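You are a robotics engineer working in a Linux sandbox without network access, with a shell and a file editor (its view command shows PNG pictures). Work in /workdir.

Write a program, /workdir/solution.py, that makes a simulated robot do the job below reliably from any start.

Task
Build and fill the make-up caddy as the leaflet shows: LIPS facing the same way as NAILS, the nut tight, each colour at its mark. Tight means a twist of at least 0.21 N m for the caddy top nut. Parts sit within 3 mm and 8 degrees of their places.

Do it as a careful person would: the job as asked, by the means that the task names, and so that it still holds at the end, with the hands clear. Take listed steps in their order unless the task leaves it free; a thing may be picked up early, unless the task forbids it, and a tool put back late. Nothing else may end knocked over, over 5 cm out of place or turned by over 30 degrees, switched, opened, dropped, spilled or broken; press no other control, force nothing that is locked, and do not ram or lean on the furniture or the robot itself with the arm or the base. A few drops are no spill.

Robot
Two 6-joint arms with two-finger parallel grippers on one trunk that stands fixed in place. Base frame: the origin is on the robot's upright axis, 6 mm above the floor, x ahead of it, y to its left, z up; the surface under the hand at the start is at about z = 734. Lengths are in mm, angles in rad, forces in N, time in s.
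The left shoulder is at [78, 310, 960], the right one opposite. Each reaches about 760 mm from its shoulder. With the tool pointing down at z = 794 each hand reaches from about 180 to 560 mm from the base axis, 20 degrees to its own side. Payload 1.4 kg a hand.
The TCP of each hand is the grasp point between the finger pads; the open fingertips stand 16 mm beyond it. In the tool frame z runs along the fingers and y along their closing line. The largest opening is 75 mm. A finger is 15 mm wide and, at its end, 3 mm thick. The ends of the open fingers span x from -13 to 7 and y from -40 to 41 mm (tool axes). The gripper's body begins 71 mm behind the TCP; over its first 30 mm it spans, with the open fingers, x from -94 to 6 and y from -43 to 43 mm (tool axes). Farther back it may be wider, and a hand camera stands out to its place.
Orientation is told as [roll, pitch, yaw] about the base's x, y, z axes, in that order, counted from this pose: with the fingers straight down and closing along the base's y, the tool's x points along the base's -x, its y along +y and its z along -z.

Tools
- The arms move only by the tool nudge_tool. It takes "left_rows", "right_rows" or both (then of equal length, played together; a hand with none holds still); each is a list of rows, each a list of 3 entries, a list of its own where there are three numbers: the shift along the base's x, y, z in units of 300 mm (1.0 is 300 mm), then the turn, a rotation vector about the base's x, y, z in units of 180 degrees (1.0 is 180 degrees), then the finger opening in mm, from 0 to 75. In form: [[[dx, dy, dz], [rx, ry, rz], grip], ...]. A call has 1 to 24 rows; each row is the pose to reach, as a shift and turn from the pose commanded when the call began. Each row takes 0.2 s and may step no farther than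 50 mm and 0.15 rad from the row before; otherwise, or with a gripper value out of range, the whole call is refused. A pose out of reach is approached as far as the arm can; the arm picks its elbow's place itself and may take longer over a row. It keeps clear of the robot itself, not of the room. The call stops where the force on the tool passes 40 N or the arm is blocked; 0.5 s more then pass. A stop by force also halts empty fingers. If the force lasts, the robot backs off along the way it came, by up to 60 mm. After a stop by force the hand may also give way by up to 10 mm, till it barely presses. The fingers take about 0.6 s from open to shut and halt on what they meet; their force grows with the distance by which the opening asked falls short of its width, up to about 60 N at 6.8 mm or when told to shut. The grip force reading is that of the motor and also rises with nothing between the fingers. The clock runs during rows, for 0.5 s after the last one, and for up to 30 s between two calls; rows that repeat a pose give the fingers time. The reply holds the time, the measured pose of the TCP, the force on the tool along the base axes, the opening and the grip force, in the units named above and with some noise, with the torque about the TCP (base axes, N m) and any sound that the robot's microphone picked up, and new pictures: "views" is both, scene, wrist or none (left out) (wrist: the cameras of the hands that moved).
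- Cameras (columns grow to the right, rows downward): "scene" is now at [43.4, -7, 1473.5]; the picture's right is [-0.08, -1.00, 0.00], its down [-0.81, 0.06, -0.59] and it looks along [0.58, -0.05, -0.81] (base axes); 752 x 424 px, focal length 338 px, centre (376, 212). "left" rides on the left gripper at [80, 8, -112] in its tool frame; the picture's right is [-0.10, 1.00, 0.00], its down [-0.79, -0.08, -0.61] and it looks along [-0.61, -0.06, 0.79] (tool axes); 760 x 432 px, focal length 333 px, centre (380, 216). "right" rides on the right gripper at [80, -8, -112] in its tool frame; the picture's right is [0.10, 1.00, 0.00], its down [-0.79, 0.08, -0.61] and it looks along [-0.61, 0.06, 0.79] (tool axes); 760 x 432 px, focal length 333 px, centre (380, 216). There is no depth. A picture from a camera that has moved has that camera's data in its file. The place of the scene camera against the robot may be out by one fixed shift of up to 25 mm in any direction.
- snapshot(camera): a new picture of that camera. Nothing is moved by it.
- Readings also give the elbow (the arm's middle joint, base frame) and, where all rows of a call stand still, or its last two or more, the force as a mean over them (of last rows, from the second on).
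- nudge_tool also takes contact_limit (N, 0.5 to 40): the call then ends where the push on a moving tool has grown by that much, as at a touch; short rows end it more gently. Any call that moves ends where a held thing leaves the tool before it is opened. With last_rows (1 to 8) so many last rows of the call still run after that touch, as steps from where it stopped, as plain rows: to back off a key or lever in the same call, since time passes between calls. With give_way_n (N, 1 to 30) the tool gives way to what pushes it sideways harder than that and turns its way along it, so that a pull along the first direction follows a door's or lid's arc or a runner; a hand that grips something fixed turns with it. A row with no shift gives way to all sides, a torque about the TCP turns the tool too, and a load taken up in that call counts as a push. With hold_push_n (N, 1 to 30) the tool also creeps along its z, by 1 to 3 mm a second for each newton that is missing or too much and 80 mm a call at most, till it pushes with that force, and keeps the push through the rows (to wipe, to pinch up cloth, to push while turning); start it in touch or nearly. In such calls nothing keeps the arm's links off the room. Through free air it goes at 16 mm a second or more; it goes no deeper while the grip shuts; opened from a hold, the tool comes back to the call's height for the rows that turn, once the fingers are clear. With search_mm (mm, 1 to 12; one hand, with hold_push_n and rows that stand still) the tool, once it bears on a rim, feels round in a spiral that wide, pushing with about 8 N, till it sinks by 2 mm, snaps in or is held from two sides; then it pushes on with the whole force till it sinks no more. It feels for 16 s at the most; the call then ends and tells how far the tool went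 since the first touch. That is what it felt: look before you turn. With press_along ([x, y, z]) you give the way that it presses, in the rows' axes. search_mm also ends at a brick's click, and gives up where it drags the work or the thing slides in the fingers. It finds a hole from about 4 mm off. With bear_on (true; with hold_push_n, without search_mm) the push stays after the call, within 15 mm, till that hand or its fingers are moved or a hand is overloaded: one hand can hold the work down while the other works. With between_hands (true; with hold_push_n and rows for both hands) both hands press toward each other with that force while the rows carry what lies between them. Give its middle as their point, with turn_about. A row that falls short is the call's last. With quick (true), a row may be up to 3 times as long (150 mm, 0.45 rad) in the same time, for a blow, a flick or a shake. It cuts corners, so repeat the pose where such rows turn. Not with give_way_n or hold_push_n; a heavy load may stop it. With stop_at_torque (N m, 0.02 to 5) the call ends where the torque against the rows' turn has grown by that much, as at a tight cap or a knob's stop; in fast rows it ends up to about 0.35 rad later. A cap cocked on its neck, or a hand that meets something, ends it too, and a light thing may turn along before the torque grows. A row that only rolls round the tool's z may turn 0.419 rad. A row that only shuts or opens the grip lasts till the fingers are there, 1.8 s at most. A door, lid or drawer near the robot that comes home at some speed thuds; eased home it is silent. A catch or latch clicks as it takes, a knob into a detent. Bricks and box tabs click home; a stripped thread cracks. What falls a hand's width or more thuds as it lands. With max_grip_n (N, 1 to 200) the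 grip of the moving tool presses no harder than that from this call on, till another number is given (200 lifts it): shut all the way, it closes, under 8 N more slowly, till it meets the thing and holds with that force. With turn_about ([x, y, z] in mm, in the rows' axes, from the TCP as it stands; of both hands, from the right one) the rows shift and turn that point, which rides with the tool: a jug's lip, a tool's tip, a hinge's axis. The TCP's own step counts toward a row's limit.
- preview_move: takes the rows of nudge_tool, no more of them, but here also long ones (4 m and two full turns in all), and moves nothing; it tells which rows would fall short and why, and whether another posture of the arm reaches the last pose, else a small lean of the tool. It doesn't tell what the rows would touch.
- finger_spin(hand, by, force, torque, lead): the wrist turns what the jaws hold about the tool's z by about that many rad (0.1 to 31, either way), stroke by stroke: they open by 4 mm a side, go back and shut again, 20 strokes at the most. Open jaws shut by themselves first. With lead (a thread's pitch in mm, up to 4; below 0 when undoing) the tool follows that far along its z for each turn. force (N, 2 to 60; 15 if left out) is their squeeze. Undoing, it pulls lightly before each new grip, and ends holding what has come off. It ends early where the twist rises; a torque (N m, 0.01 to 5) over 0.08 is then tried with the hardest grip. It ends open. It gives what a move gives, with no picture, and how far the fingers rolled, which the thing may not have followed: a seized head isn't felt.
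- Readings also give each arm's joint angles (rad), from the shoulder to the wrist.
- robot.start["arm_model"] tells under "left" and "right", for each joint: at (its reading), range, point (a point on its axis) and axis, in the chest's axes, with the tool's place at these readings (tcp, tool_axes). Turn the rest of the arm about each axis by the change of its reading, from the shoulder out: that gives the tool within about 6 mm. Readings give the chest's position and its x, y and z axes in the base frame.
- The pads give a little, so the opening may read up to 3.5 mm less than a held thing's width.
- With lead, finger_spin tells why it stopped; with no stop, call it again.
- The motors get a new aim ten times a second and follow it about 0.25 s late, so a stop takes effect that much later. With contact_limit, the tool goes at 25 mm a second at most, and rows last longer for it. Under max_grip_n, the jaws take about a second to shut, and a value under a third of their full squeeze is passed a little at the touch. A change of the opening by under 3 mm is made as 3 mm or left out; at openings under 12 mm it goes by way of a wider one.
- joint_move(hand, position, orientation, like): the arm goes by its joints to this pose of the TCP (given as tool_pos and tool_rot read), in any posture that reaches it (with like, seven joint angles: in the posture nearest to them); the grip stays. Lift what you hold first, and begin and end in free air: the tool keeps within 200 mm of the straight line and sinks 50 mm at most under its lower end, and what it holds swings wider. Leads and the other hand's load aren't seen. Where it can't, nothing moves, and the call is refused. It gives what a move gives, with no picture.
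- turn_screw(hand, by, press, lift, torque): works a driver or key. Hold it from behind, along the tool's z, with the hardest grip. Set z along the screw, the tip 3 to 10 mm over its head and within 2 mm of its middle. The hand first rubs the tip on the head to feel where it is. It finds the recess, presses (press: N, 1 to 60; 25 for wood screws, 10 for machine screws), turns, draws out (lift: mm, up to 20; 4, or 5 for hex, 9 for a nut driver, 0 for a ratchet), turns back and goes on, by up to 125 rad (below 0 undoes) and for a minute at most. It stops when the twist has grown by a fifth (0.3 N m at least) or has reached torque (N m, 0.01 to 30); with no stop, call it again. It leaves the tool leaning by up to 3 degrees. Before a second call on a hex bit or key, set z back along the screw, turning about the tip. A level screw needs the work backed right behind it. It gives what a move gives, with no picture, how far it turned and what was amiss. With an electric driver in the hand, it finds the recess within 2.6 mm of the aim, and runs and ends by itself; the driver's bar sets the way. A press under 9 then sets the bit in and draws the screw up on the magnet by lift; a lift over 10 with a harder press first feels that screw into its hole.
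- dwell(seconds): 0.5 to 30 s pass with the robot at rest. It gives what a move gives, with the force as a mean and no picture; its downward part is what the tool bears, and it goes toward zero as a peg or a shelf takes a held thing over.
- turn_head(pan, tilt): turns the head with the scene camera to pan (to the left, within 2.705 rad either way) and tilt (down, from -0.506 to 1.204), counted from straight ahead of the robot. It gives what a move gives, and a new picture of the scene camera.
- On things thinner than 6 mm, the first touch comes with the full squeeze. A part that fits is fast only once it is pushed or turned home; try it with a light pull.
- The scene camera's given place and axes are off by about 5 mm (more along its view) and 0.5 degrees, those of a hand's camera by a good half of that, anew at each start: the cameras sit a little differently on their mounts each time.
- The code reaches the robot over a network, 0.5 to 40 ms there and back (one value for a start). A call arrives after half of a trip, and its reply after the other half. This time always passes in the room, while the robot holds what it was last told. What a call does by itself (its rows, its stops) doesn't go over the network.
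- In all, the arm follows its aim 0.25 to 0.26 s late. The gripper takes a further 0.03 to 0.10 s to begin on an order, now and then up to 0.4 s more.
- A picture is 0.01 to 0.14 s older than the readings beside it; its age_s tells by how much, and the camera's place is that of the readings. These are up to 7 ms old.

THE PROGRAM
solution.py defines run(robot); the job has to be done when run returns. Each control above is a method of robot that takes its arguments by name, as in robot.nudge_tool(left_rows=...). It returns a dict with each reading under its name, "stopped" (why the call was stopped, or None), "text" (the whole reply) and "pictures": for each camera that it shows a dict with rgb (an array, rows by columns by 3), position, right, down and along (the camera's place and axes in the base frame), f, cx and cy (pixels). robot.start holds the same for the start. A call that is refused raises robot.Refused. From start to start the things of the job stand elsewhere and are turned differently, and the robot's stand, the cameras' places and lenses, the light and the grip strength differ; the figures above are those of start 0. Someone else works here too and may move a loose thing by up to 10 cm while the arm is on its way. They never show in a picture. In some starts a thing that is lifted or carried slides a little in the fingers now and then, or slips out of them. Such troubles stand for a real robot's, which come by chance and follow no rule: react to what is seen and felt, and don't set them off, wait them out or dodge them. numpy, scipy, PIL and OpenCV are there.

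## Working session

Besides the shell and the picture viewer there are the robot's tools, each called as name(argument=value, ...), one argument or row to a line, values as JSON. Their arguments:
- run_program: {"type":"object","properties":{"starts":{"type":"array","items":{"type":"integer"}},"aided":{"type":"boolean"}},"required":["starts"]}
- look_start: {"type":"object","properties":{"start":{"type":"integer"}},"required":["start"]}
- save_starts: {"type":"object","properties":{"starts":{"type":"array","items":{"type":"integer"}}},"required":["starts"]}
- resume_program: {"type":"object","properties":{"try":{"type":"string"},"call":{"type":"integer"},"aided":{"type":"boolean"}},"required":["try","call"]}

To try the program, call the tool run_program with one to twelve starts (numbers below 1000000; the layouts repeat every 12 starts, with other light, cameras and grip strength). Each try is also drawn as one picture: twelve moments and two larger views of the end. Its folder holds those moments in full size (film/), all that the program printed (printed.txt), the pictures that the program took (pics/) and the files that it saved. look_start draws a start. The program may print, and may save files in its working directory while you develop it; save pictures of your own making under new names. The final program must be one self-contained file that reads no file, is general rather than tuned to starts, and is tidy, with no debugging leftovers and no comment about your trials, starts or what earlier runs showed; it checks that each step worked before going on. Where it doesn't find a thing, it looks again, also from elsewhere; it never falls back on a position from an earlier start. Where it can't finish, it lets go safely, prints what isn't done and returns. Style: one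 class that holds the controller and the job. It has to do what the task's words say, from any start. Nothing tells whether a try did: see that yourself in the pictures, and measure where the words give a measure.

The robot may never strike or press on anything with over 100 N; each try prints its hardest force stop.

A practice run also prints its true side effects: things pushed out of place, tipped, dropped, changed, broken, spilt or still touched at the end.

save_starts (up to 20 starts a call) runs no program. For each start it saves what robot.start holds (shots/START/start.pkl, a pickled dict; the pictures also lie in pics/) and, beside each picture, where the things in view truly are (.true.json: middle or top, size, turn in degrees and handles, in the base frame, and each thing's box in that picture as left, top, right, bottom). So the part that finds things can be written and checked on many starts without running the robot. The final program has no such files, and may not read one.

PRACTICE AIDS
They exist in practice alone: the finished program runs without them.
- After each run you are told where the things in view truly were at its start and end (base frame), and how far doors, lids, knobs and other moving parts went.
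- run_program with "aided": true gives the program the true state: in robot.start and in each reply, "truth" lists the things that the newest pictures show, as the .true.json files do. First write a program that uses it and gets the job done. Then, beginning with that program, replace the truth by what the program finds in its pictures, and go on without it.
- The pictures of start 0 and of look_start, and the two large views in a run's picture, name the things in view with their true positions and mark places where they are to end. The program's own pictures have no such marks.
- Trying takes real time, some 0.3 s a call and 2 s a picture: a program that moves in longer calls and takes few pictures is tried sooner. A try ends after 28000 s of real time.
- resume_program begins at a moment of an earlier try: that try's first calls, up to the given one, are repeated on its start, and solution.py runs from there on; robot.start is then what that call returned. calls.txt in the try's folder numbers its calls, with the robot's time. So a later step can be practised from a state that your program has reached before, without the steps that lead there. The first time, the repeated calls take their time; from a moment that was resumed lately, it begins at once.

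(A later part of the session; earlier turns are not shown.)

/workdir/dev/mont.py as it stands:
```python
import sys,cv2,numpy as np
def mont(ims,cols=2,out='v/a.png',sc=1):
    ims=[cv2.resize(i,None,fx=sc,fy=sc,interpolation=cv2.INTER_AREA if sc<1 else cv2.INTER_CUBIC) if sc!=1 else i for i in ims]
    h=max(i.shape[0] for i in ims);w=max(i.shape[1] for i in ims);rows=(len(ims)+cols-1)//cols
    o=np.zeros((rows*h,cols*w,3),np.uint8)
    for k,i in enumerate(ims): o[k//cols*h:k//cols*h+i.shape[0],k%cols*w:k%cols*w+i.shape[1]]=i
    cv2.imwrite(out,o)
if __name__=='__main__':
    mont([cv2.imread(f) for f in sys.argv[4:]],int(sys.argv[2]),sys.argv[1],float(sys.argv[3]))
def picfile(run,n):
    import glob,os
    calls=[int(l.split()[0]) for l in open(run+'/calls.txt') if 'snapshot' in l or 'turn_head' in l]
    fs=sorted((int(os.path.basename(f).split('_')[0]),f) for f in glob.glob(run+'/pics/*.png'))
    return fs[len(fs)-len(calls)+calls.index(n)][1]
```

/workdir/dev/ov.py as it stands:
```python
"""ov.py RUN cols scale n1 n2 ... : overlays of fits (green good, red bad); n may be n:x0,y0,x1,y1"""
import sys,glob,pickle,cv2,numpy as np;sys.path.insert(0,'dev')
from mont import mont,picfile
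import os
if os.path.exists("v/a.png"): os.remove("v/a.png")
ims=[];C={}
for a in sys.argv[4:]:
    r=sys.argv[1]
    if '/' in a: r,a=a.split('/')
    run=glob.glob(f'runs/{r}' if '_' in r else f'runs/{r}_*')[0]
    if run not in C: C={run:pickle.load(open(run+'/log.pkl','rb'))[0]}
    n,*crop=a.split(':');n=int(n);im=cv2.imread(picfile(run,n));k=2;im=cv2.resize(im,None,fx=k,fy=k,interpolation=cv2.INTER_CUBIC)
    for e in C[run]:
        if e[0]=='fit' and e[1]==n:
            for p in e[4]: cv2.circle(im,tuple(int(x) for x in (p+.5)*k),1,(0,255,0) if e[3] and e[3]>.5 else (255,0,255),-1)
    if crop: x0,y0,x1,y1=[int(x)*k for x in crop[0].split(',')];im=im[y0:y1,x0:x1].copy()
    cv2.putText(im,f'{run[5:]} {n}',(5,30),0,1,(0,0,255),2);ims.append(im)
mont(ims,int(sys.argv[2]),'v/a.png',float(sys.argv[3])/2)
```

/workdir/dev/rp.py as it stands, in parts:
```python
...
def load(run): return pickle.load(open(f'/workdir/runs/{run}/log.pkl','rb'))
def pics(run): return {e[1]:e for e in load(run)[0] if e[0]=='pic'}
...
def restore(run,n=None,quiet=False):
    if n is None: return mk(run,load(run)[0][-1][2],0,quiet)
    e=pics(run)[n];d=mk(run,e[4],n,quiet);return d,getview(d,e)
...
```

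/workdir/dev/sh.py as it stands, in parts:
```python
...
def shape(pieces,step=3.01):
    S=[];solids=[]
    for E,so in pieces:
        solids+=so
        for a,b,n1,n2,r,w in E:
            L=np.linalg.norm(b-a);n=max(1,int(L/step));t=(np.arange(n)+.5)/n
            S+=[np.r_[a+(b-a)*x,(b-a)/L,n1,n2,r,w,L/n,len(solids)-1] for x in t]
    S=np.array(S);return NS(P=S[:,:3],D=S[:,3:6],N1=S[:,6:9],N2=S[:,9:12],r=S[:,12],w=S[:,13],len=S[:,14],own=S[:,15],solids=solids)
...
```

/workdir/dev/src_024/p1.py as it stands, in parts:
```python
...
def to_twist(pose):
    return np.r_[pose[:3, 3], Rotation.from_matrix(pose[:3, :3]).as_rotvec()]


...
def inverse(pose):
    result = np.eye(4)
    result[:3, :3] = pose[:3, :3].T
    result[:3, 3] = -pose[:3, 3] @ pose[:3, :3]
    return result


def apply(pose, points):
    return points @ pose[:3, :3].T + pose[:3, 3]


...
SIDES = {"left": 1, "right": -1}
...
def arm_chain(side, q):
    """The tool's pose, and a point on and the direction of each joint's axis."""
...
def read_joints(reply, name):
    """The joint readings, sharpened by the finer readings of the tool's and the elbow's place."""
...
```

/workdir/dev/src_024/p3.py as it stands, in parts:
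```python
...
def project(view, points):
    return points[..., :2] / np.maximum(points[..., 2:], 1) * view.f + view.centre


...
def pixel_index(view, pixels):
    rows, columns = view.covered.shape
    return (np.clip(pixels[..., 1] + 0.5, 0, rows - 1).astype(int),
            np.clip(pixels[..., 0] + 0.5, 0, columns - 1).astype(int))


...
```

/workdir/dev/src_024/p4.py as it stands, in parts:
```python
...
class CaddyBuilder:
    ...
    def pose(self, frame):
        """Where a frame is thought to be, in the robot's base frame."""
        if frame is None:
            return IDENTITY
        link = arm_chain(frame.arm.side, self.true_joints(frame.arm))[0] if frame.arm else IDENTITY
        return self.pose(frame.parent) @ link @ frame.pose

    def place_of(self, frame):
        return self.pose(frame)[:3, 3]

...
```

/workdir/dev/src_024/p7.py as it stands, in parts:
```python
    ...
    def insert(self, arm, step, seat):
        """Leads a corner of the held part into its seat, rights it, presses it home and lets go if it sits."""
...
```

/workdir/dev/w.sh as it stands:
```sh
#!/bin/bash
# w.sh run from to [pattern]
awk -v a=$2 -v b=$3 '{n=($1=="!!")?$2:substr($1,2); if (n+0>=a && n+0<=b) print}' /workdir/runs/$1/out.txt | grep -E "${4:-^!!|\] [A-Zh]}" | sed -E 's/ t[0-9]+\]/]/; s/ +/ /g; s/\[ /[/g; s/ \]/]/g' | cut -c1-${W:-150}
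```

```bash
cd /workdir; W=190 dev/w.sh 024_start80 520 566 '^!!|\] [A-Zh]|tier|glide'; ls runs/024_start80/film; python3 - <<'EOF'
import cv2,glob,numpy as np
f=sorted(glob.glob('/workdir/runs/024_start80/film/*.png'))
ims=[cv2.imread(x) for x in f[7:11]];print([i.shape for i in ims])
h,w=ims[0].shape[:2]
ims=[i[:int(h*.65),int(w*.2):int(w*.8)] for i in ims]
cv2.imwrite('/workdir/v/a.png',np.vstack([np.hstack(ims[:2]),np.hstack(ims[2:])]))
EOF
```

```text
[521] glide [-1.2 -1.1 -3.3] [-0.4 0.6 -0.]
[521] INSERTED teal varnish True
[522] . r tier q0.89 e0.89 p0.95 sh0.64 s0.6 d0.1 r0.0 
[522] SITS teal varnish True 0.67 [-0.1 -0. 0.1] [0.3 -0.3 -0.8]
[522] TAKE tier left [694.5 197.6 754.2] yaw -179.4 tilt 17.1 tilt 60 [6.1 -0. 24.5]
[526] . l tier q0.25 e0.30 p0.87 sh0.79 s3.5 d2.7 r0.6 BAD
[526] . l tier q0.79 e0.85 p0.73 sh0.77 s3.9 d17.1 r1.3 
!! 527 nudge_tool {'left hand out of reach, approached as far as the arm can': 'row 1 (row 1: the arm is stretched; short by 7.0 mm and 0.0 rad)'}
[527] glide [14.2 2.9 24.9] [0.4 -0.2 -0.]
[530] . l tier q0.27 e0.38 p0.47 sh1.00 s2.7 d6.7 r1.1 BAD
[530] . l tier q0.41 e0.57 p0.62 sh1.00 s6.4 d17.9 r3.9 BAD
[531] glide [3.1 -1.9 8.1] [-0.2 -1. 0.1]
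[536] . l tier q0.44 e0.50 p0.66 sh1.00 s3.9 d13.0 r0.2 BAD
[536] . l tier q0.64 e0.68 p0.72 sh1.00 s3.3 d13.7 r1.0 
[540] glide [-6.1 -0.3 -17.7] [0.2 1.6 0.2]
[540] TOOK False 51.7 [0.2 1.2 0.8 0.4 1.7 0.1]
[540] TAKE tier left [694.5 197.6 754.2] yaw -179.4 tilt 17.1 tilt 60 [6.1 -0. 24.5]
[543] . l tier q0.36 e0.39 p0.87 sh0.95 s2.9 d9.9 r2.7 BAD
[543] . l tier q0.36 e0.37 p0.89 sh0.95 s1.9 d11.0 r2.4 BAD
[543] . l tier q0.89 e0.89 p0.81 sh0.97 s1.4 d23.8 r11.6 
[543] hunt tier True 0.89 [718.9 191.1 748.7] yaw -178.2 tilt 11.7
[543] TOOK False 51.7 [0.2 1.2 0.6 0.6 1.7 0.1]
[546] . l tier q0.93 e0.96 p0.65 sh1.00 s2.5 d7.1 r0.5 
[546] TAKE tier left [720.8 196.1 749.8] yaw -177.9 tilt 11.9 tilt 60 [6.1 -0. 24.5]
[549] . l tier q0.65 e0.75 p0.80 sh0.94 s5.0 d10.7 r1.1 
[550] glide [-3.2 -2.1 -6.7] [0.2 0.8 0.3]
[553] . l tier q0.80 e0.81 p0.89 sh1.00 s1.6 d2.8 r0.3 
[554] glide [0.7 -2.5 4.] [-0. -0. -0.1]
[559] . l tier q0.79 e0.80 p0.94 sh0.89 s1.4 d2.3 r0.3 
[560] TOOK True 36.0 [0.2 1.4 0.6 0.4 1.7 0.1]
[561] glide [-10.9 0.9 -22.3] [0.6 3.1 -0.1]
[562] . l tier q0.85 e0.85 p0.94 sh0.91 s0.6 d0.3 r0.5 
[562] WATCH [174.9 -410.6 -73.7] [11.3 -12.7 89.3] inhand [-0.2 -0. 1.2 -0.4 -0. -0.4] 36.0
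[562] HOVER tier [0 0]
[564] UPSET tier left
[564] . l tier q0.87 e0.87 p0.94 sh0.93 s1.2 d2.3 r1.0 
[565] . r tier q0.92 e0.93 p0.74 sh0.38 s1.8 d0.8 r0.5 
[565] WATCH [4.8 2.1 47.3] [1.2 -1.2 1.] inhand [2.2 -0. 2.7 -0.1 -0.5 -0.6] 35.7
[566] glide [-3.6 -0.1 -7.9] [1.1 0.5 0.2]
00_0s.png
01_49s.png
02_108s.png
03_162s.png
04_268s.png
05_422s.png
06_658s.png
07_870s.png
08_1073s.png
09_1256s.png
10_1554s.png
11_1866s.png
[(400, 640, 3), (400, 640, 3), (400, 640, 3), (400, 640, 3)]
```

View /workdir/v/a.png

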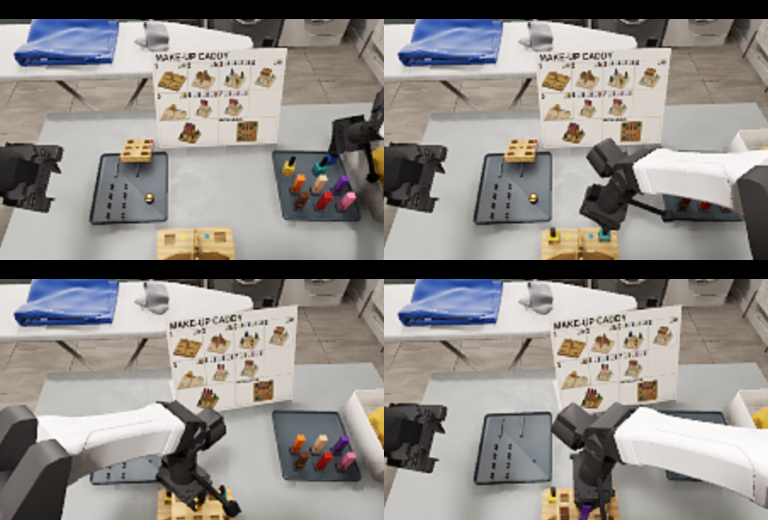

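```bash
cd /workdir; python3 dev/ov.py 024_start80 2 0.8 526 530 536 543 549 562; python3 - <<'EOF'
import pickle
ev,log=pickle.load(open('/workdir/runs/024_start80/log.pkl','rb'))
for n,name,k,r in log:
    if 522<n<563:
        if name=='snapshot': print(n,[(t['centre'],t['tilt']) for t in r['truth'] if 'tier' in t['name']])
        else: print(n,list(k)[0][:1],len(list(k.values())[0]),r.get('left_tool_pos'),r.get('left_contact_force'),r.get('left_joint angles'))
EOF
```

```text
523 r 13 [320.9, 256.8, 1076.4] [0.4, -0.2, 0.5] [0.01, -0.293, 0.0, 1.738, 1.388, 1.079, -1.785]
524 l 3 [320.9, 256.7, 1076.4] [-0.4, -0.5, 0.5] [0.01, -0.293, 0.0, 1.738, 1.388, 1.079, -1.785]
525 l 16 [698.3, 204.2, 833.2] [-7.7, 0.5, 1.0] [0.168, 1.319, 0.0, 0.412, 0.724, 1.674, 0.108]
526 [([692.0, 198.0, 764.0], 17)]
527 l 8 [702.2, 202.0, 839.7] [2.3, -0.2, -0.8] [0.173, 1.368, 0.0, 0.291, 0.78, 1.681, 0.108]
528 l 18 [684.1, 199.3, 802.5] [4.0, -0.7, 1.0] [0.183, 1.208, 0.0, 0.747, 0.511, 1.691, 0.131]
529 l 17 [687.8, 197.5, 813.8] [3.9, -0.7, -0.7] [0.183, 1.192, 0.0, 0.744, 0.51, 1.682, 0.122]
530 [([719.0, 198.0, 759.0], 12)]
531 l 13 [691.7, 198.1, 782.4] [-0.5, -0.2, 0.3] [0.182, 1.234, 0.0, 0.798, 0.394, 1.684, 0.122]
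532 l 17 [692.6, 198.2, 783.2] [-3.3, 0.1, 0.6] [0.182, 1.244, 0.0, 0.773, 0.41, 1.688, 0.115]
533 l 17 [695.6, 198.3, 781.0] [0.1, 0.3, 1.5] [0.18, 1.243, 0.0, 0.794, 0.374, 1.682, 0.12]
534 l 17 [692.7, 199.0, 781.7] [5.3, -0.2, 1.3] [0.18, 1.236, 0.0, 0.798, 0.387, 1.688, 0.117]
535 l 17 [694.7, 198.6, 780.6] [4.1, -0.4, 2.3] [0.18, 1.243, 0.0, 0.794, 0.379, 1.686, 0.117]
536 [([720.0, 198.0, 759.0], 12)]
537 l 3 [694.6, 198.3, 780.5] [0.3, 0.3, 2.2] [0.18, 1.243, 0.0, 0.792, 0.379, 1.682, 0.12]
538 l 3 [695.1, 197.4, 781.2] [1.1, 0.3, 1.3] [0.182, 1.243, 0.0, 0.794, 0.375, 1.684, 0.126]
539 l 3 [696.5, 197.5, 781.0] [2.0, 0.7, 1.8] [0.18, 1.243, 0.0, 0.798, 0.363, 1.684, 0.126]
540 l 8 [690.5, 197.8, 795.5] [-1.5, 0.5, -0.9] [0.182, 1.216, 0.0, 0.777, 0.44, 1.686, 0.131]
541 l 3 [690.6, 197.8, 795.8] [1.0, 0.8, -1.1] [0.182, 1.216, 0.0, 0.777, 0.438, 1.686, 0.131]
542 l 2 [692.6, 194.4, 824.6] [-6.5, 2.1, -0.2] [0.187, 1.229, 0.0, 0.63, 0.586, 1.688, 0.131]
543 [([720.0, 198.0, 759.0], 12)]
544 l 3 [692.7, 194.6, 824.7] [-3.7, -0.3, 0.4] [0.187, 1.229, 0.0, 0.63, 0.586, 1.686, 0.131]
545 l 6 [573.5, 213.6, 934.3] [6.9, -0.2, 2.4] [0.166, 0.878, 0.0, 0.754, 1.126, 1.566, -0.007]
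546 [([720.0, 198.0, 759.0], 12)]
547 l 3 [570.1, 213.4, 935.3] [-2.8, 0.3, -1.5] [0.168, 0.878, 0.0, 0.745, 1.147, 1.567, -0.007]
548 l 7 [714.5, 195.4, 812.3] [-0.8, -0.7, 1.3] [0.185, 1.309, 0.0, 0.557, 0.504, 1.712, 0.122]
549 [([720.0, 198.0, 759.0], 12)]
550 l 5 [711.7, 191.9, 795.6] [-3.9, 1.0, 0.5] [0.194, 1.309, 0.0, 0.623, 0.44, 1.721, 0.126]
551 l 17 [709.8, 192.8, 787.7] [-1.4, 0.3, 0.0] [0.194, 1.314, 0.0, 0.641, 0.426, 1.724, 0.133]
552 l 17 [713.5, 191.9, 801.2] [-0.9, 0.1, -0.2] [0.192, 1.299, 0.0, 0.627, 0.436, 1.716, 0.12]
553 [([720.0, 198.0, 759.0], 12)]
554 l 12 [716.2, 190.8, 772.3] [-6.4, 1.6, 1.3] [0.194, 1.358, 0.0, 0.627, 0.37, 1.717, 0.12]
555 l 17 [717.1, 190.9, 772.0] [4.9, -1.2, 0.5] [0.194, 1.361, 0.0, 0.621, 0.37, 1.719, 0.12]
556 l 17 [718.5, 192.8, 767.6] [1.8, -0.3, -0.6] [0.19, 1.356, 0.0, 0.661, 0.319, 1.716, 0.12]
557 l 17 [713.9, 191.2, 770.0] [-2.7, 0.0, 1.4] [0.194, 1.351, 0.0, 0.646, 0.367, 1.719, 0.126]
558 l 17 [715.8, 192.7, 769.6] [2.4, -0.8, -0.4] [0.19, 1.354, 0.0, 0.644, 0.354, 1.716, 0.119]
559 [([719.0, 199.0, 759.0], 12)]
560 l 3 [715.6, 192.2, 769.3] [2.8, -0.7, -1.0] [0.192, 1.354, 0.0, 0.644, 0.356, 1.719, 0.119]
561 l 8 [704.5, 192.9, 777.5] [2.4, 0.2, -0.8] [0.194, 1.33, 0.0, 0.634, 0.449, 1.719, 0.119]
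562 [([707.0, 200.0, 765.0], 15)]
```

View /workdir/v/a.png

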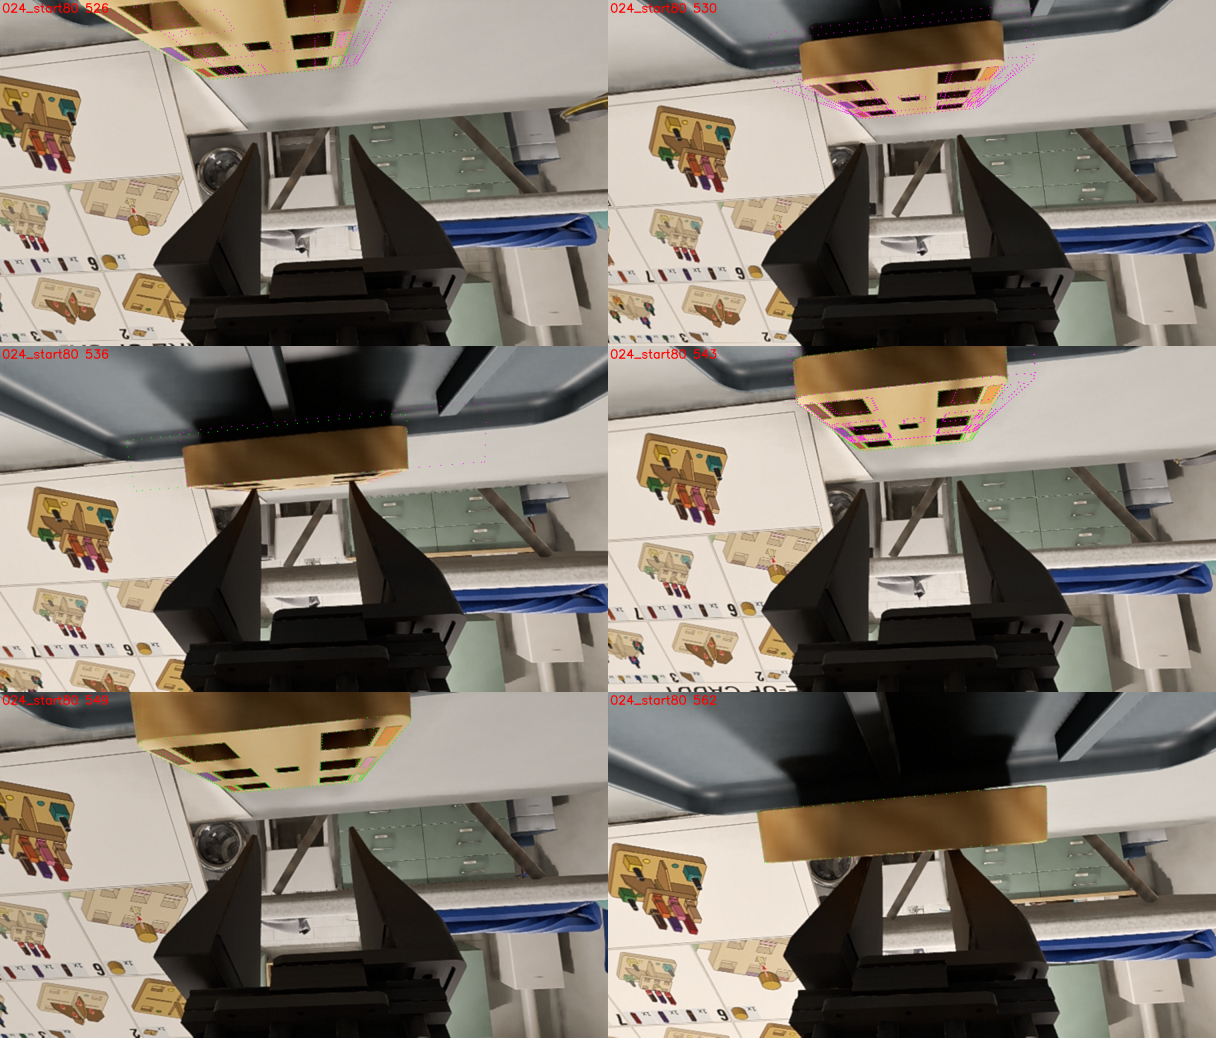

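```bash
cd /workdir; grep -E "shake|TAKE" runs/024_start80/out.txt | awk '{n=substr($1,2)+0; if (n>280 && n<620) print}' | sed -E 's/ +/ /g' | cut -c1-110; python3 - <<'EOF'
import pickle
ev,log=pickle.load(open('/workdir/runs/024_start80/log.pkl','rb'))
for n,name,k,r in log:
    if n in (430,527): print(r['text'][:700]); print(list(k.values())[0][:3])
    if 427<n<436 and name!='snapshot': print(n,r['left_tool_pos'])
EOF
```

```text
[282 t584] shake [-0.9 -0.8 -2.6] [ 0.1 0.2 -0.1] [-1.1 -2.1 -5.8 4.1 -0.7 -0.5]
[285 t591] shake [ 0.2 -1.3 -0.5] [0.1 0.1 0.1] [-2.4 -3.6 -1.1 2.5 -2.1 -5.2]
[297 t608] shake [1.1 0.7 0.2] [-0. 0.1 -0.1] [ 1. -3.3 -0.1 -0.7 -0.3 2.1]
[307 t629] TAKE divider left [552.5 244.8 742.4] yaw -87.5 tilt 0.3 tilt 10 [-15.9 0. 69.3]
[312 t641] shake [ 0.7 -2.2 1. ] [ 0.2 -0.3 -0.2] [-3.2 1.7 -0.2 3. -3.2 -2.2]
[313 t645] shake [-1.7 -0.6 -3. ] [ 0. 0.5 -0. ] [-1.8 -1.3 -6.8 2.9 -0.9 -2.1]
[327 t664] shake [-0.2 -0.2 0.3] [0.2 0.2 0.1] [-1.5 -3.6 1.9 -5.1 -1.1 -3.6]
[339 t688] TAKE base left [300. 2.4 735.7] yaw 122.1 tilt 0.1 tilt 0 [ 4. -0. 113.]
[344 t706] shake [-1.4 -0.1 -1.1] [ 0.4 0.1 -0.1] [-2.3 -4.4 2.1 -4.1 -2.6 -1.4]
[347 t714] shake [-0.4 -0.2 -0.2] [-0.1 0.1 0.1] [-0.9 -2.4 -0. -1.3 -0.1 -2.9]
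[359 t729] TAKE green varnish right [ 662.4 -353.4 741.8] yaw -5.1 tilt 0.4 tilt 35 [-3.3 0. 62.2]
[365 t753] shake [-1.8 -0.2 -4. ] [-0.1 0.4 -0.2] [ -0.2 -0.5 -12.2 6. -3.1 -1.3]
[366 t757] shake [-1.7 0.4 -0.9] [0.1 0.3 0. ] [ -0.1 2.9 -17.1 4.2 -0.6 -1.5]
[369 t764] shake [ 2.1 -0.6 2.3] [-0.4 -0.4 -0.1] [-0.5 1.9 -8.8 6.2 -5.9 -0.2]
[370 t768] shake [ 0.2 -1.6 0.8] [-0.1 -0. 0. ] [ 1.1 1.4 -6.6 2.2 -2.9 2.1]
[381 t786] shake [-0.6 0.5 -0.7] [-0.2 0.1 0. ] [-0.7 -2.8 -2.3 -1.4 -3.1 -0. ]
[396 t812] shake [-1.5 -2. -2.5] [-0.6 0. 0. ] [-1.4 -2.6 -8.8 -2.1 -7.4 1.3]
[397 t816] shake [-0.9 -1.1 -2.1] [-0.1 0.3 0.1] [ -0. -5.4 -12. 2.6 -1.6 1.2]
[399 t820] shake [0.3 0.8 0.7] [ 0. 0. -0.2] [-0.7 -3.6 -8.6 2.2 -4.4 -3.7]
[408 t841] TAKE blue varnish right [ 660.2 -453.3 742.1] yaw 13.6 tilt 0.2 tilt 40 [-3.1 0. 61.9]
[414 t855] shake [0.1 0.7 2.5] [-0.1 -0.2 0.1] [-0.7 6.2 -4.2 0.8 -0.1 0.5]
[415 t859] shake [ 0.4 -0.3 -2.7] [ 0.2 0. -0. ] [ 0.4 -1.8 -1.3 4.2 2.2 -0.8]
[418 t866] shake [-1.7 1.6 -4.3] [0.2 0.3 0.1] [ -0.5 0.1 -16.9 12.1 2.5 0.1]
[419 t870] shake [-1.3 -2.9 -0.1] [ 0.1 0.4 -0.4] [ 2.3 -4.1 -0.4 -4.1 -0.3 -1.4]
[420 t874] shake [-0.6 0.2 -0.9] [ 0. -0.1 0.1] [ 0.9 0.3 -14.3 7.3 1.3 0.3]
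[431 t891] shake [2.9 1.3 0.8] [-0. -0.2 -0.1] [ 1. -6.3 0.3 1.5 -0.5 0.2]
[432 t895] shake [-0.2 -0. 0. ] [-0. 0. 0.] [ 0.2 -3.9 -2.8 1.2 -0.4 0.1]
[437 t901] TAKE blue varnish right [229.7 -57.6 770.3] yaw 81.1 tilt 97.1 tilt 54 [-7.8 0. 65.5]
[455 t934] shake [ 0.1 -0. -0.3] [-0.1 0. -0.1] [-0. -4.9 -2. 1.3 -1.4 -1.1]
[464 t955] TAKE yellow varnish right [ 613.2 -302.4 742.5] yaw 77.1 tilt 0.6 tilt 20 [-0.7 3.7 63.1]
[469 t967] shake [-1.2 -0.6 -2.6] [ 0.2 0.3 -0. ] [ 1. -0.4 -8.4 3.3 2.5 0.5]
[470 t971] shake [0.4 0.7 1.4] [-0. -0.1 -0.1] [-0.4 -0.4 -0.1 -1.2 0.3 -2.3]
[473 t978] shake [-0.1 -0.2 -0.6] [-0.1 0.1 -0. ] [-0. -3.1 2.1 -3. -0.5 -1.5]
[492 t1012] TAKE teal varnish right [ 611. -402.4 742.2] yaw 6.8 tilt 0.1 tilt 20 [-3.5 1.3 63.1]
[497 t1024] shake [1.2 0.6 0.7] [-0.2 0. -0.1] [ -1.3 -11.1 25.3 -13.1 -3. -2.4]
[510 t1043] shake [-4. -1.8 -2.8] [-0.3 0.1 0.1] [-2. -2.2 -2.2 0.5 -4.3 -1.3]
[511 t1047] shake [-2.4 -2.2 -2.2] [-0.1 0.6 0.1] [ 0.8 -5.4 -2.7 -5.2 0.8 3.2]
[513 t1051] shake [-0. 0.6 -0.7] [0.1 0. 0.2] [-0.1 -6.9 -0.5 -2. 1.7 3.1]
[522 t1072] TAKE tier left [694.5 197.6 754.2] yaw -179.4 tilt 17.1 tilt 60 [ 6.1 -0. 24.5]
[528 t1087] shake [ -4.5 -0.4 -12.6] [0.2 1.3 0.7] [ -1.8 -15.3 -6.9 -1.6 -8.1 -11.5]
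[529 t1091] shake [-0.9 -2.7 -1.4] [-0.1 0.2 -0.1] [ -3.2 -12.2 -4.6 -1.8 -4.8 -10.6]
[532 t1098] shake [ 3.7 -2.3 8.7] [ 0.3 -0.9 -0.1] [ -4.5 -9.1 18. -12. -12. -6. ]
[533 t1102] shake [ 6.8 -1.7 6.7] [-0.4 -1.9 0.1] [ -2.7 -7.1 15.5 17.7 -10. -8. ]
[534 t1106] shake [ 4.2 -1. 8. ] [ 0. -1.3 0.1] [ -2.7 2.4 12.3 23.6 -14.6 -5.6]
[535 t1110] shake [ 6.2 -1.3 6.9] [-0.1 -1.7 0. ] [ -2.4 2.2 17.3 41.7 -16.7 -3.9]
[540 t1116] TAKE tier left [694.5 197.6 754.2] yaw -179.4 tilt 17.1 tilt 60 [ 6.1 -0. 24.5]
[546 t1123] TAKE tier left [720.8 196.1 749.8] yaw -177.9 tilt 11.9 tilt 60 [ 6.1 -0. 24.5]
[551 t1132] shake [ -4.9 -1. -14.4] [0.1 1.2 0.7] [ -2.6 -12. -19.8 9. -9.4 -12.6]
[552 t1136] shake [-1.4 -1.9 -0.7] [ 0. 0.2 -0.1] [ -2.9 -4.9 -20.7 6. -6.6 -9.2]
[555 t1143] shake [ 1.3 -2.8 3.8] [ 0.1 -0.2 -0.1] [ -4.7 -11.7 7.6 -10.9 -10.2 -8.9]
[556 t1147] shake [ 3.2 0.3 -0.7] [-0.3 -1.1 0.1] [ -1.3 -10.6 -12. 26.1 -7.5 -8.9]
[557 t1151] shake [-1.7 -2.1 1.9] [-0.1 0.4 0.1] [ -3.5 -4.8 -7.5 3.3 -9.2 -14.3]
[558 t1155] shake [ 0.4 -0.3 1.4] [ 0.1 -0.1 -0. ] [ -2. -4.8 -5.3 5.1 -8.9 -11.1]
[567 t1169] shake [ -3.6 1.7 -10.9] [ 1.5 -0.1 0.4] [-13.5 -17.1 -27.3 23.9 -39.4 -9.3]
[568 t1173] shake [-4.3 -0.2 -4.2] [ 0.6 1.1 -0.3] [-14.1 -20.8 -21.1 6.9 -28.6 -12.7]
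[570 t1178] shake [-1.3 -0.1 -1.2] [0.3 0. 0.3] [-15.6 -15.8 -26.4 14. -38.4 -17.2]
[571 t1182] shake [-1.8 -0.3 -1.3] [ 0.2 0.2 -0.2] [-15.7 -17.6 -25.4 8.7 -35.5 -13.6]
[580 t1203] TAKE nut left [501.7 142.3 740.6] yaw 29.6 tilt 0.4 tilt 0 [-1.9 0.5 22. ]
[585 t1216] shake [-3.4 -3.5 -8.4] [-0. 0.8 0.4] [ -4. -15.2 -5.3 7. 3.7 -12.3]
[586 t1220] shake [-2.2 2.1 -4.9] [0.2 0.7 0.2] [ -0.1 -17.2 -11. 6.2 1.6 -8. ]
[589 t1226] shake [ 0.8 -1.6 1. ] [-0. -0.1 -0. ] [ -1.8 -18.8 3.6 -1.1 1.3 -9.8]
[598 t1240] shake [-3.4 0.2 -3.6] [-0.7 0.3 -0.3] [ -1.1 -9.7 -28.6 25.4 12.4 -3.3]
[599 t1244] shake [-0.9 0.7 -3.3] [-0.1 0.1 0.3] [ -0.2 -10.1 -36.3 32.4 10.6 -8.2]
[601 t1248] shake [-1.3 -1.1 0.6] [-0.1 0.1 -0. ] [ -1.9 -9.6 -30. 25.4 11.9 -8.7]
[602 t1252] shake [-1.3 0.1 -1.7] [ 0.1 0.3 -0.1] [ -1.1 -12.8 -32.6 26. 13.3 -5.7]
[609 t1268] shake [ 0.8 -1.6 0.5] [-0.3 -0.1 0.3] [ -0.8 -11.5 -30. 29.5 14.3 -11.6]
[615 t1283] shake [ 0.9 -1.3 -0.2] [-0.2 -0.3 -0.1] [ -1. -12.3 -31.3 32.2 11.5 -5.2]
t: 886.8
left_tool_pos: [320.8, 257.1, 1076.3]
left_tool_rot: [0.438, -0.384, -1.958]
left_contact_force: [1.8, -0.2, 1.7]
left_ft_torque: [0.0, -0.03, 0.03]
left_finger_gap: 44.9
left_grip_force: 0.0
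left_joint angles: [0.009, -0.293, 0.0, 1.738, 1.388, 1.079, -1.785]
left_elbow: [4.0, 300.1, 1213.0]
right_tool_pos: [234.0, -73.7, 830.3]
right_tool_rot: [0.189, -0.841, 1.529]
right_contact_force: [0.8, 0.0, 1.3]
right_ft_torque: [0.01, 0.09, 0.02]
right_finger_gap: 0.0
right_grip_force: 39.2
right_joint angles: [0.583, 0.072, 0.0, 2.553, 0.119, 0.791, -0.864]
right_elbow: [92.0, -279.0, 1223.1]
right joints allow a turn about the tool's z of: [3.142, -1.222]
chest position: [0.1, 0.0, 959.9
[[[-0.006516717074213337, 0.009236032234115897, -0.01204267295447451], [-0.0023394365354965124, 0.002230189368445177, -0.0008183123321158829], 0.0], [[-0.009804416734002643, 0.011216971895168891, -0.029700793489277164], [-0.00192452954830722, 0.0030237650972860216, -0.0005814432032455041], 0.0], [[-0.013529087087426225, 0.012905069627345256, -0.0471463036673489], [-0.0015122613770988922, 0.003819731024494357, -0.00034244035185778115], 0.0]]
430 [320.8, 257.1, 1076.3]
431 [320.9, 256.8, 1076.4]
432 [320.9, 256.8, 1076.4]
433 [320.9, 256.8, 1076.4]
434 [320.9, 256.8, 1076.4]
t: 1082.5
left_tool_pos: [702.2, 202.0, 839.7]
left_tool_rot: [0.018, -0.709, -0.03]
left_contact_force: [2.3, -0.2, -0.8]
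left_ft_torque: [0.02, 0.02, -0.04]
left_finger_gap: 51.7
left_grip_force: 0.1
left_joint angles: [0.173, 1.368, 0.0, 0.291, 0.78, 1.681, 0.108]
left_elbow: [335.0, 251.9, 1013.1]
left hand out of reach, approached as far as the arm can: row 1 (row 1: the arm is stretched; short by 7.0 mm and 0.0 rad)
right_tool_pos: [316.9, -347.6, 1069.3]
right_tool_rot: [-0.414, -0.387, 1.613]
right_contact_force: [0.4, 0.4, -1.3]
right_ft_torque: [-0.04, -0.01, -0.07]
right_finger_gap: 25.5
right_grip_force: 0.0
right_joint angles: [-0.339, -0.291, 0.0, 1.758, 1.393, 1.08, -1.798]
ri
[[[0.017821319734642127, 0.0015051108731024005, 0.037535599020923106], [0.0011283354730812001, -0.0032438441143694983, 0.002136995348518806], 51.4], [[0.012885833112175078, -0.002342510516099073, 0.025289847811970675], [0.0009311916103365431, -0.003998429229994602, 0.00231401790298623], 51.4], [[0.006030619566463429, -0.005818903753960853, 0.012871838665718466], [0.0007299960551415362, -0.0047535305931198975, 0.002490811039927295], 51.4]]
```

```bash
cd /workdir; cat > dev/t20.py <<'EOF'
"""command minus measured at the end of shakes, in base axes, before and after the other hand's stops"""
import sys; sys.path.insert(0,'/workdir/dev')
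from rp import *
for run in sys.argv[1:]:
    ev,log=load(run); S={n:r for n,name,k,r in log}; K={n:k for n,name,k,r in log}
    stops=[(n,'left' if 'left_rows' in K[n] else 'right') for n in S if S[n].get('stopped')]
    rows={}
    for l in open(f'/workdir/runs/{run}/out.txt'):
        if ' shake ' in l:
            n=int(l.split()[0][1:]); name='left' if 'left_rows' in K[n] else 'right'
            dq=np.array(l.split('[')[-1].split(']')[0].split(),float)/1e3; q=read_joints(S[n],name)
            a,b=arm_chain(SIDES[name],q+dq)[0],arm_chain(SIDES[name],q)[0]
            last=[s for s in stops if s[0]<n][-1:]
            rows.setdefault((name,last[0] if last else None),[]).append(np.r_[a[:3,3]-b[:3,3],to_twist(a@inverse(b))[3:]*1e3])
    for k,v in rows.items():
        if len(v)>5: print(run,k,len(v),np.median(v,0))
print(S[stops[0][0]]['stopped'])
EOF
python3 dev/t20.py 024_start{72,74,77,80,81,83}
```

```text
024_start72 ('right', None) 17 [ 1.2  1.   2.4  3.3 -6.5 -0.3]
024_start72 ('left', None) 43 [ 0.6 -1.1  2.7 -4.3 -4.2  1. ]
024_start72 ('right', (481, 'left')) 40 [  1.1   2.5   5.8  -4.  -14.3   0.2]
024_start74 ('left', None) 30 [ 1.2 -0.7  1.3 -1.8 -4.7 -1.7]
024_start74 ('right', None) 21 [ 1.5 -0.1  3.5  1.5 -7.3 -0.2]
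024_start74 ('right', (445, 'left')) 38 [ -2.4   1.7   2.8  15.  -17.   -0.1]
024_start77 ('left', None) 40 [ 1.1 -0.2  2.3 -3.3 -4.9  1.7]
024_start77 ('right', None) 21 [ 1.1  1.6  3.4  8.1 -4.4  0.3]
024_start77 ('right', (531, 'left')) 34 [  0.5   1.7   6.3   3.  -13.6  -1.1]
024_start80 ('left', None) 22 [ 0.8 -0.3  1.2 -3.2 -3.5 -1.6]
024_start80 ('right', None) 13 [ 1.7  0.6  3.9  1.3 -3.8  1.1]
024_start80 ('right', (430, 'right')) 10 [ 0.9  0.5  1.5  3.1 -4.1  0.7]
024_start80 ('left', (430, 'right')) 34 [  4.    0.1  10.1  -0.7 -18.3  -8.4]
024_start80 ('right', (674, 'left')) 37 [  0.4   1.8   6.3  -8.1 -12.6  -2.3]
024_start81 ('left', None) 35 [ 1.3 -0.9  3.3 -4.7 -5.2  1.5]
024_start81 ('right', None) 13 [ 1.5  0.5  2.5  2.5 -4.8 -1. ]
024_start81 ('right', (488, 'left')) 20 [  1.1   0.3   5.8  -4.1 -10.    1.4]
024_start83 ('right', None) 33 [ 1.4  1.8  3.7  6.9 -6.4 -0.7]
024_start83 ('left', None) 25 [ 0.8 -0.2  2.  -2.7 -3.1 -0.2]
024_start83 ('left', (451, 'left')) 20 [ 0.6  0.4  2.2 -4.5 -3.6  1.7]
024_start83 ('right', (577, 'left')) 37 [-0.3  1.7  1.3  9.  -9.8 -8.4]
stopped in row 8 (left hand): the held thing left the tool; the commanded pose is now the measured one
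```

```bash
cd /workdir; cat dev/t9.py | head -30; cat > /tmp/t.py <<'EOF'
import sys; sys.path.insert(0,'/workdir/dev')
from rp import *
run='024_start80';P=pics(run);out=[]
def top(n):
    d,v=restore(run,n,True);C=d.pose(v.camera);z=d.place_of(d.table)[2]
    xs,ys=np.mgrid[880:620:-1,300:-60:-1];p=apply(inverse(C),np.stack([xs,ys,0*xs+z],-1).astype(float))
    px=project(v,p).astype(np.float32);im=cv2.remap(np.ascontiguousarray(d.robot.pic['rgb'][:,:,::-1]),px,None,cv2.INTER_LINEAR);im[p[...,2]<10]=0
    ok=im[100:140,130:200].min(2).astype(bool).mean()>.95 and v.covered[pixel_index(v,px[120,160])]==0
    cv2.putText(im,f'{n}{P[n][2][0]}',(3,15),0,.5,(0,0,255));cv2.drawMarker(im,(150,130),(0,0,255),0,12)
    return im,ok
ns=[n for n in P if n<40 or 490<n<600]
ims=[(n,)+top(n) for n in ns];ims=[i for i in ims if i[2]];print([i[0] for i in ims])
ims=[i[1] for i in ims];ims=ims[:2]+ims[-14:]
ims+=[0*ims[0]]*(-len(ims)%4)
cv2.imwrite('/workdir/v/a.png',np.vstack([np.hstack(ims[i:i+4]) for i in range(0,len(ims),4)]))
EOF
python3 /tmp/t.py
```

```text
import sys; sys.path.insert(0,'/workdir/dev')
from rp import *
def top(d,ax=None):
    im=np.full((420,600,3),255,np.uint8)
    px=lambda p:(int(300-p[1]/2),int(420-p[0]/2))
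    for pose,boxes in [(IDENTITY,ROBOT_BOXES[:1])]+d.fences+[(d.pose(t),t.shape.boxes) for t in d.things if t.known]:
        for b in boxes:
            c=apply(pose,level(rectangle(2*b[3],2*b[4],b[0],b[1]),b[2]));cv2.polylines(im,[np.array([px(p) for p in c])],1,(0,0,0),1)
    return im,px
if __name__=='__main__':
  ims=[]
  for k in range(12):
    run=f'020_start{36+k}';n=min(n for n,e in pics(run).items() if e[4]['steps']);d,v=restore(run,n,True);im,px=top(d)
    e=restore(run,None,True);p=e.place_of(e.base);cv2.circle(im,px(p),70,(0,0,255));cv2.putText(im,f'{k} {p[:2].round()}',(5,20),0,.6,(0,0,255));ims.append(cv2.resize(im,None,fx=.66,fy=.66,interpolation=cv2.INTER_AREA))
  cv2.imwrite('/workdir/v/a.png',np.vstack([np.hstack(ims[i:i+4]) for i in (0,4,8)]))
[4, 8, 12, 14, 18, 29, 31, 33, 35, 492, 505, 507, 512, 514, 518, 522, 526, 530, 536, 543, 546, 549, 553, 559, 562, 565, 596]
```

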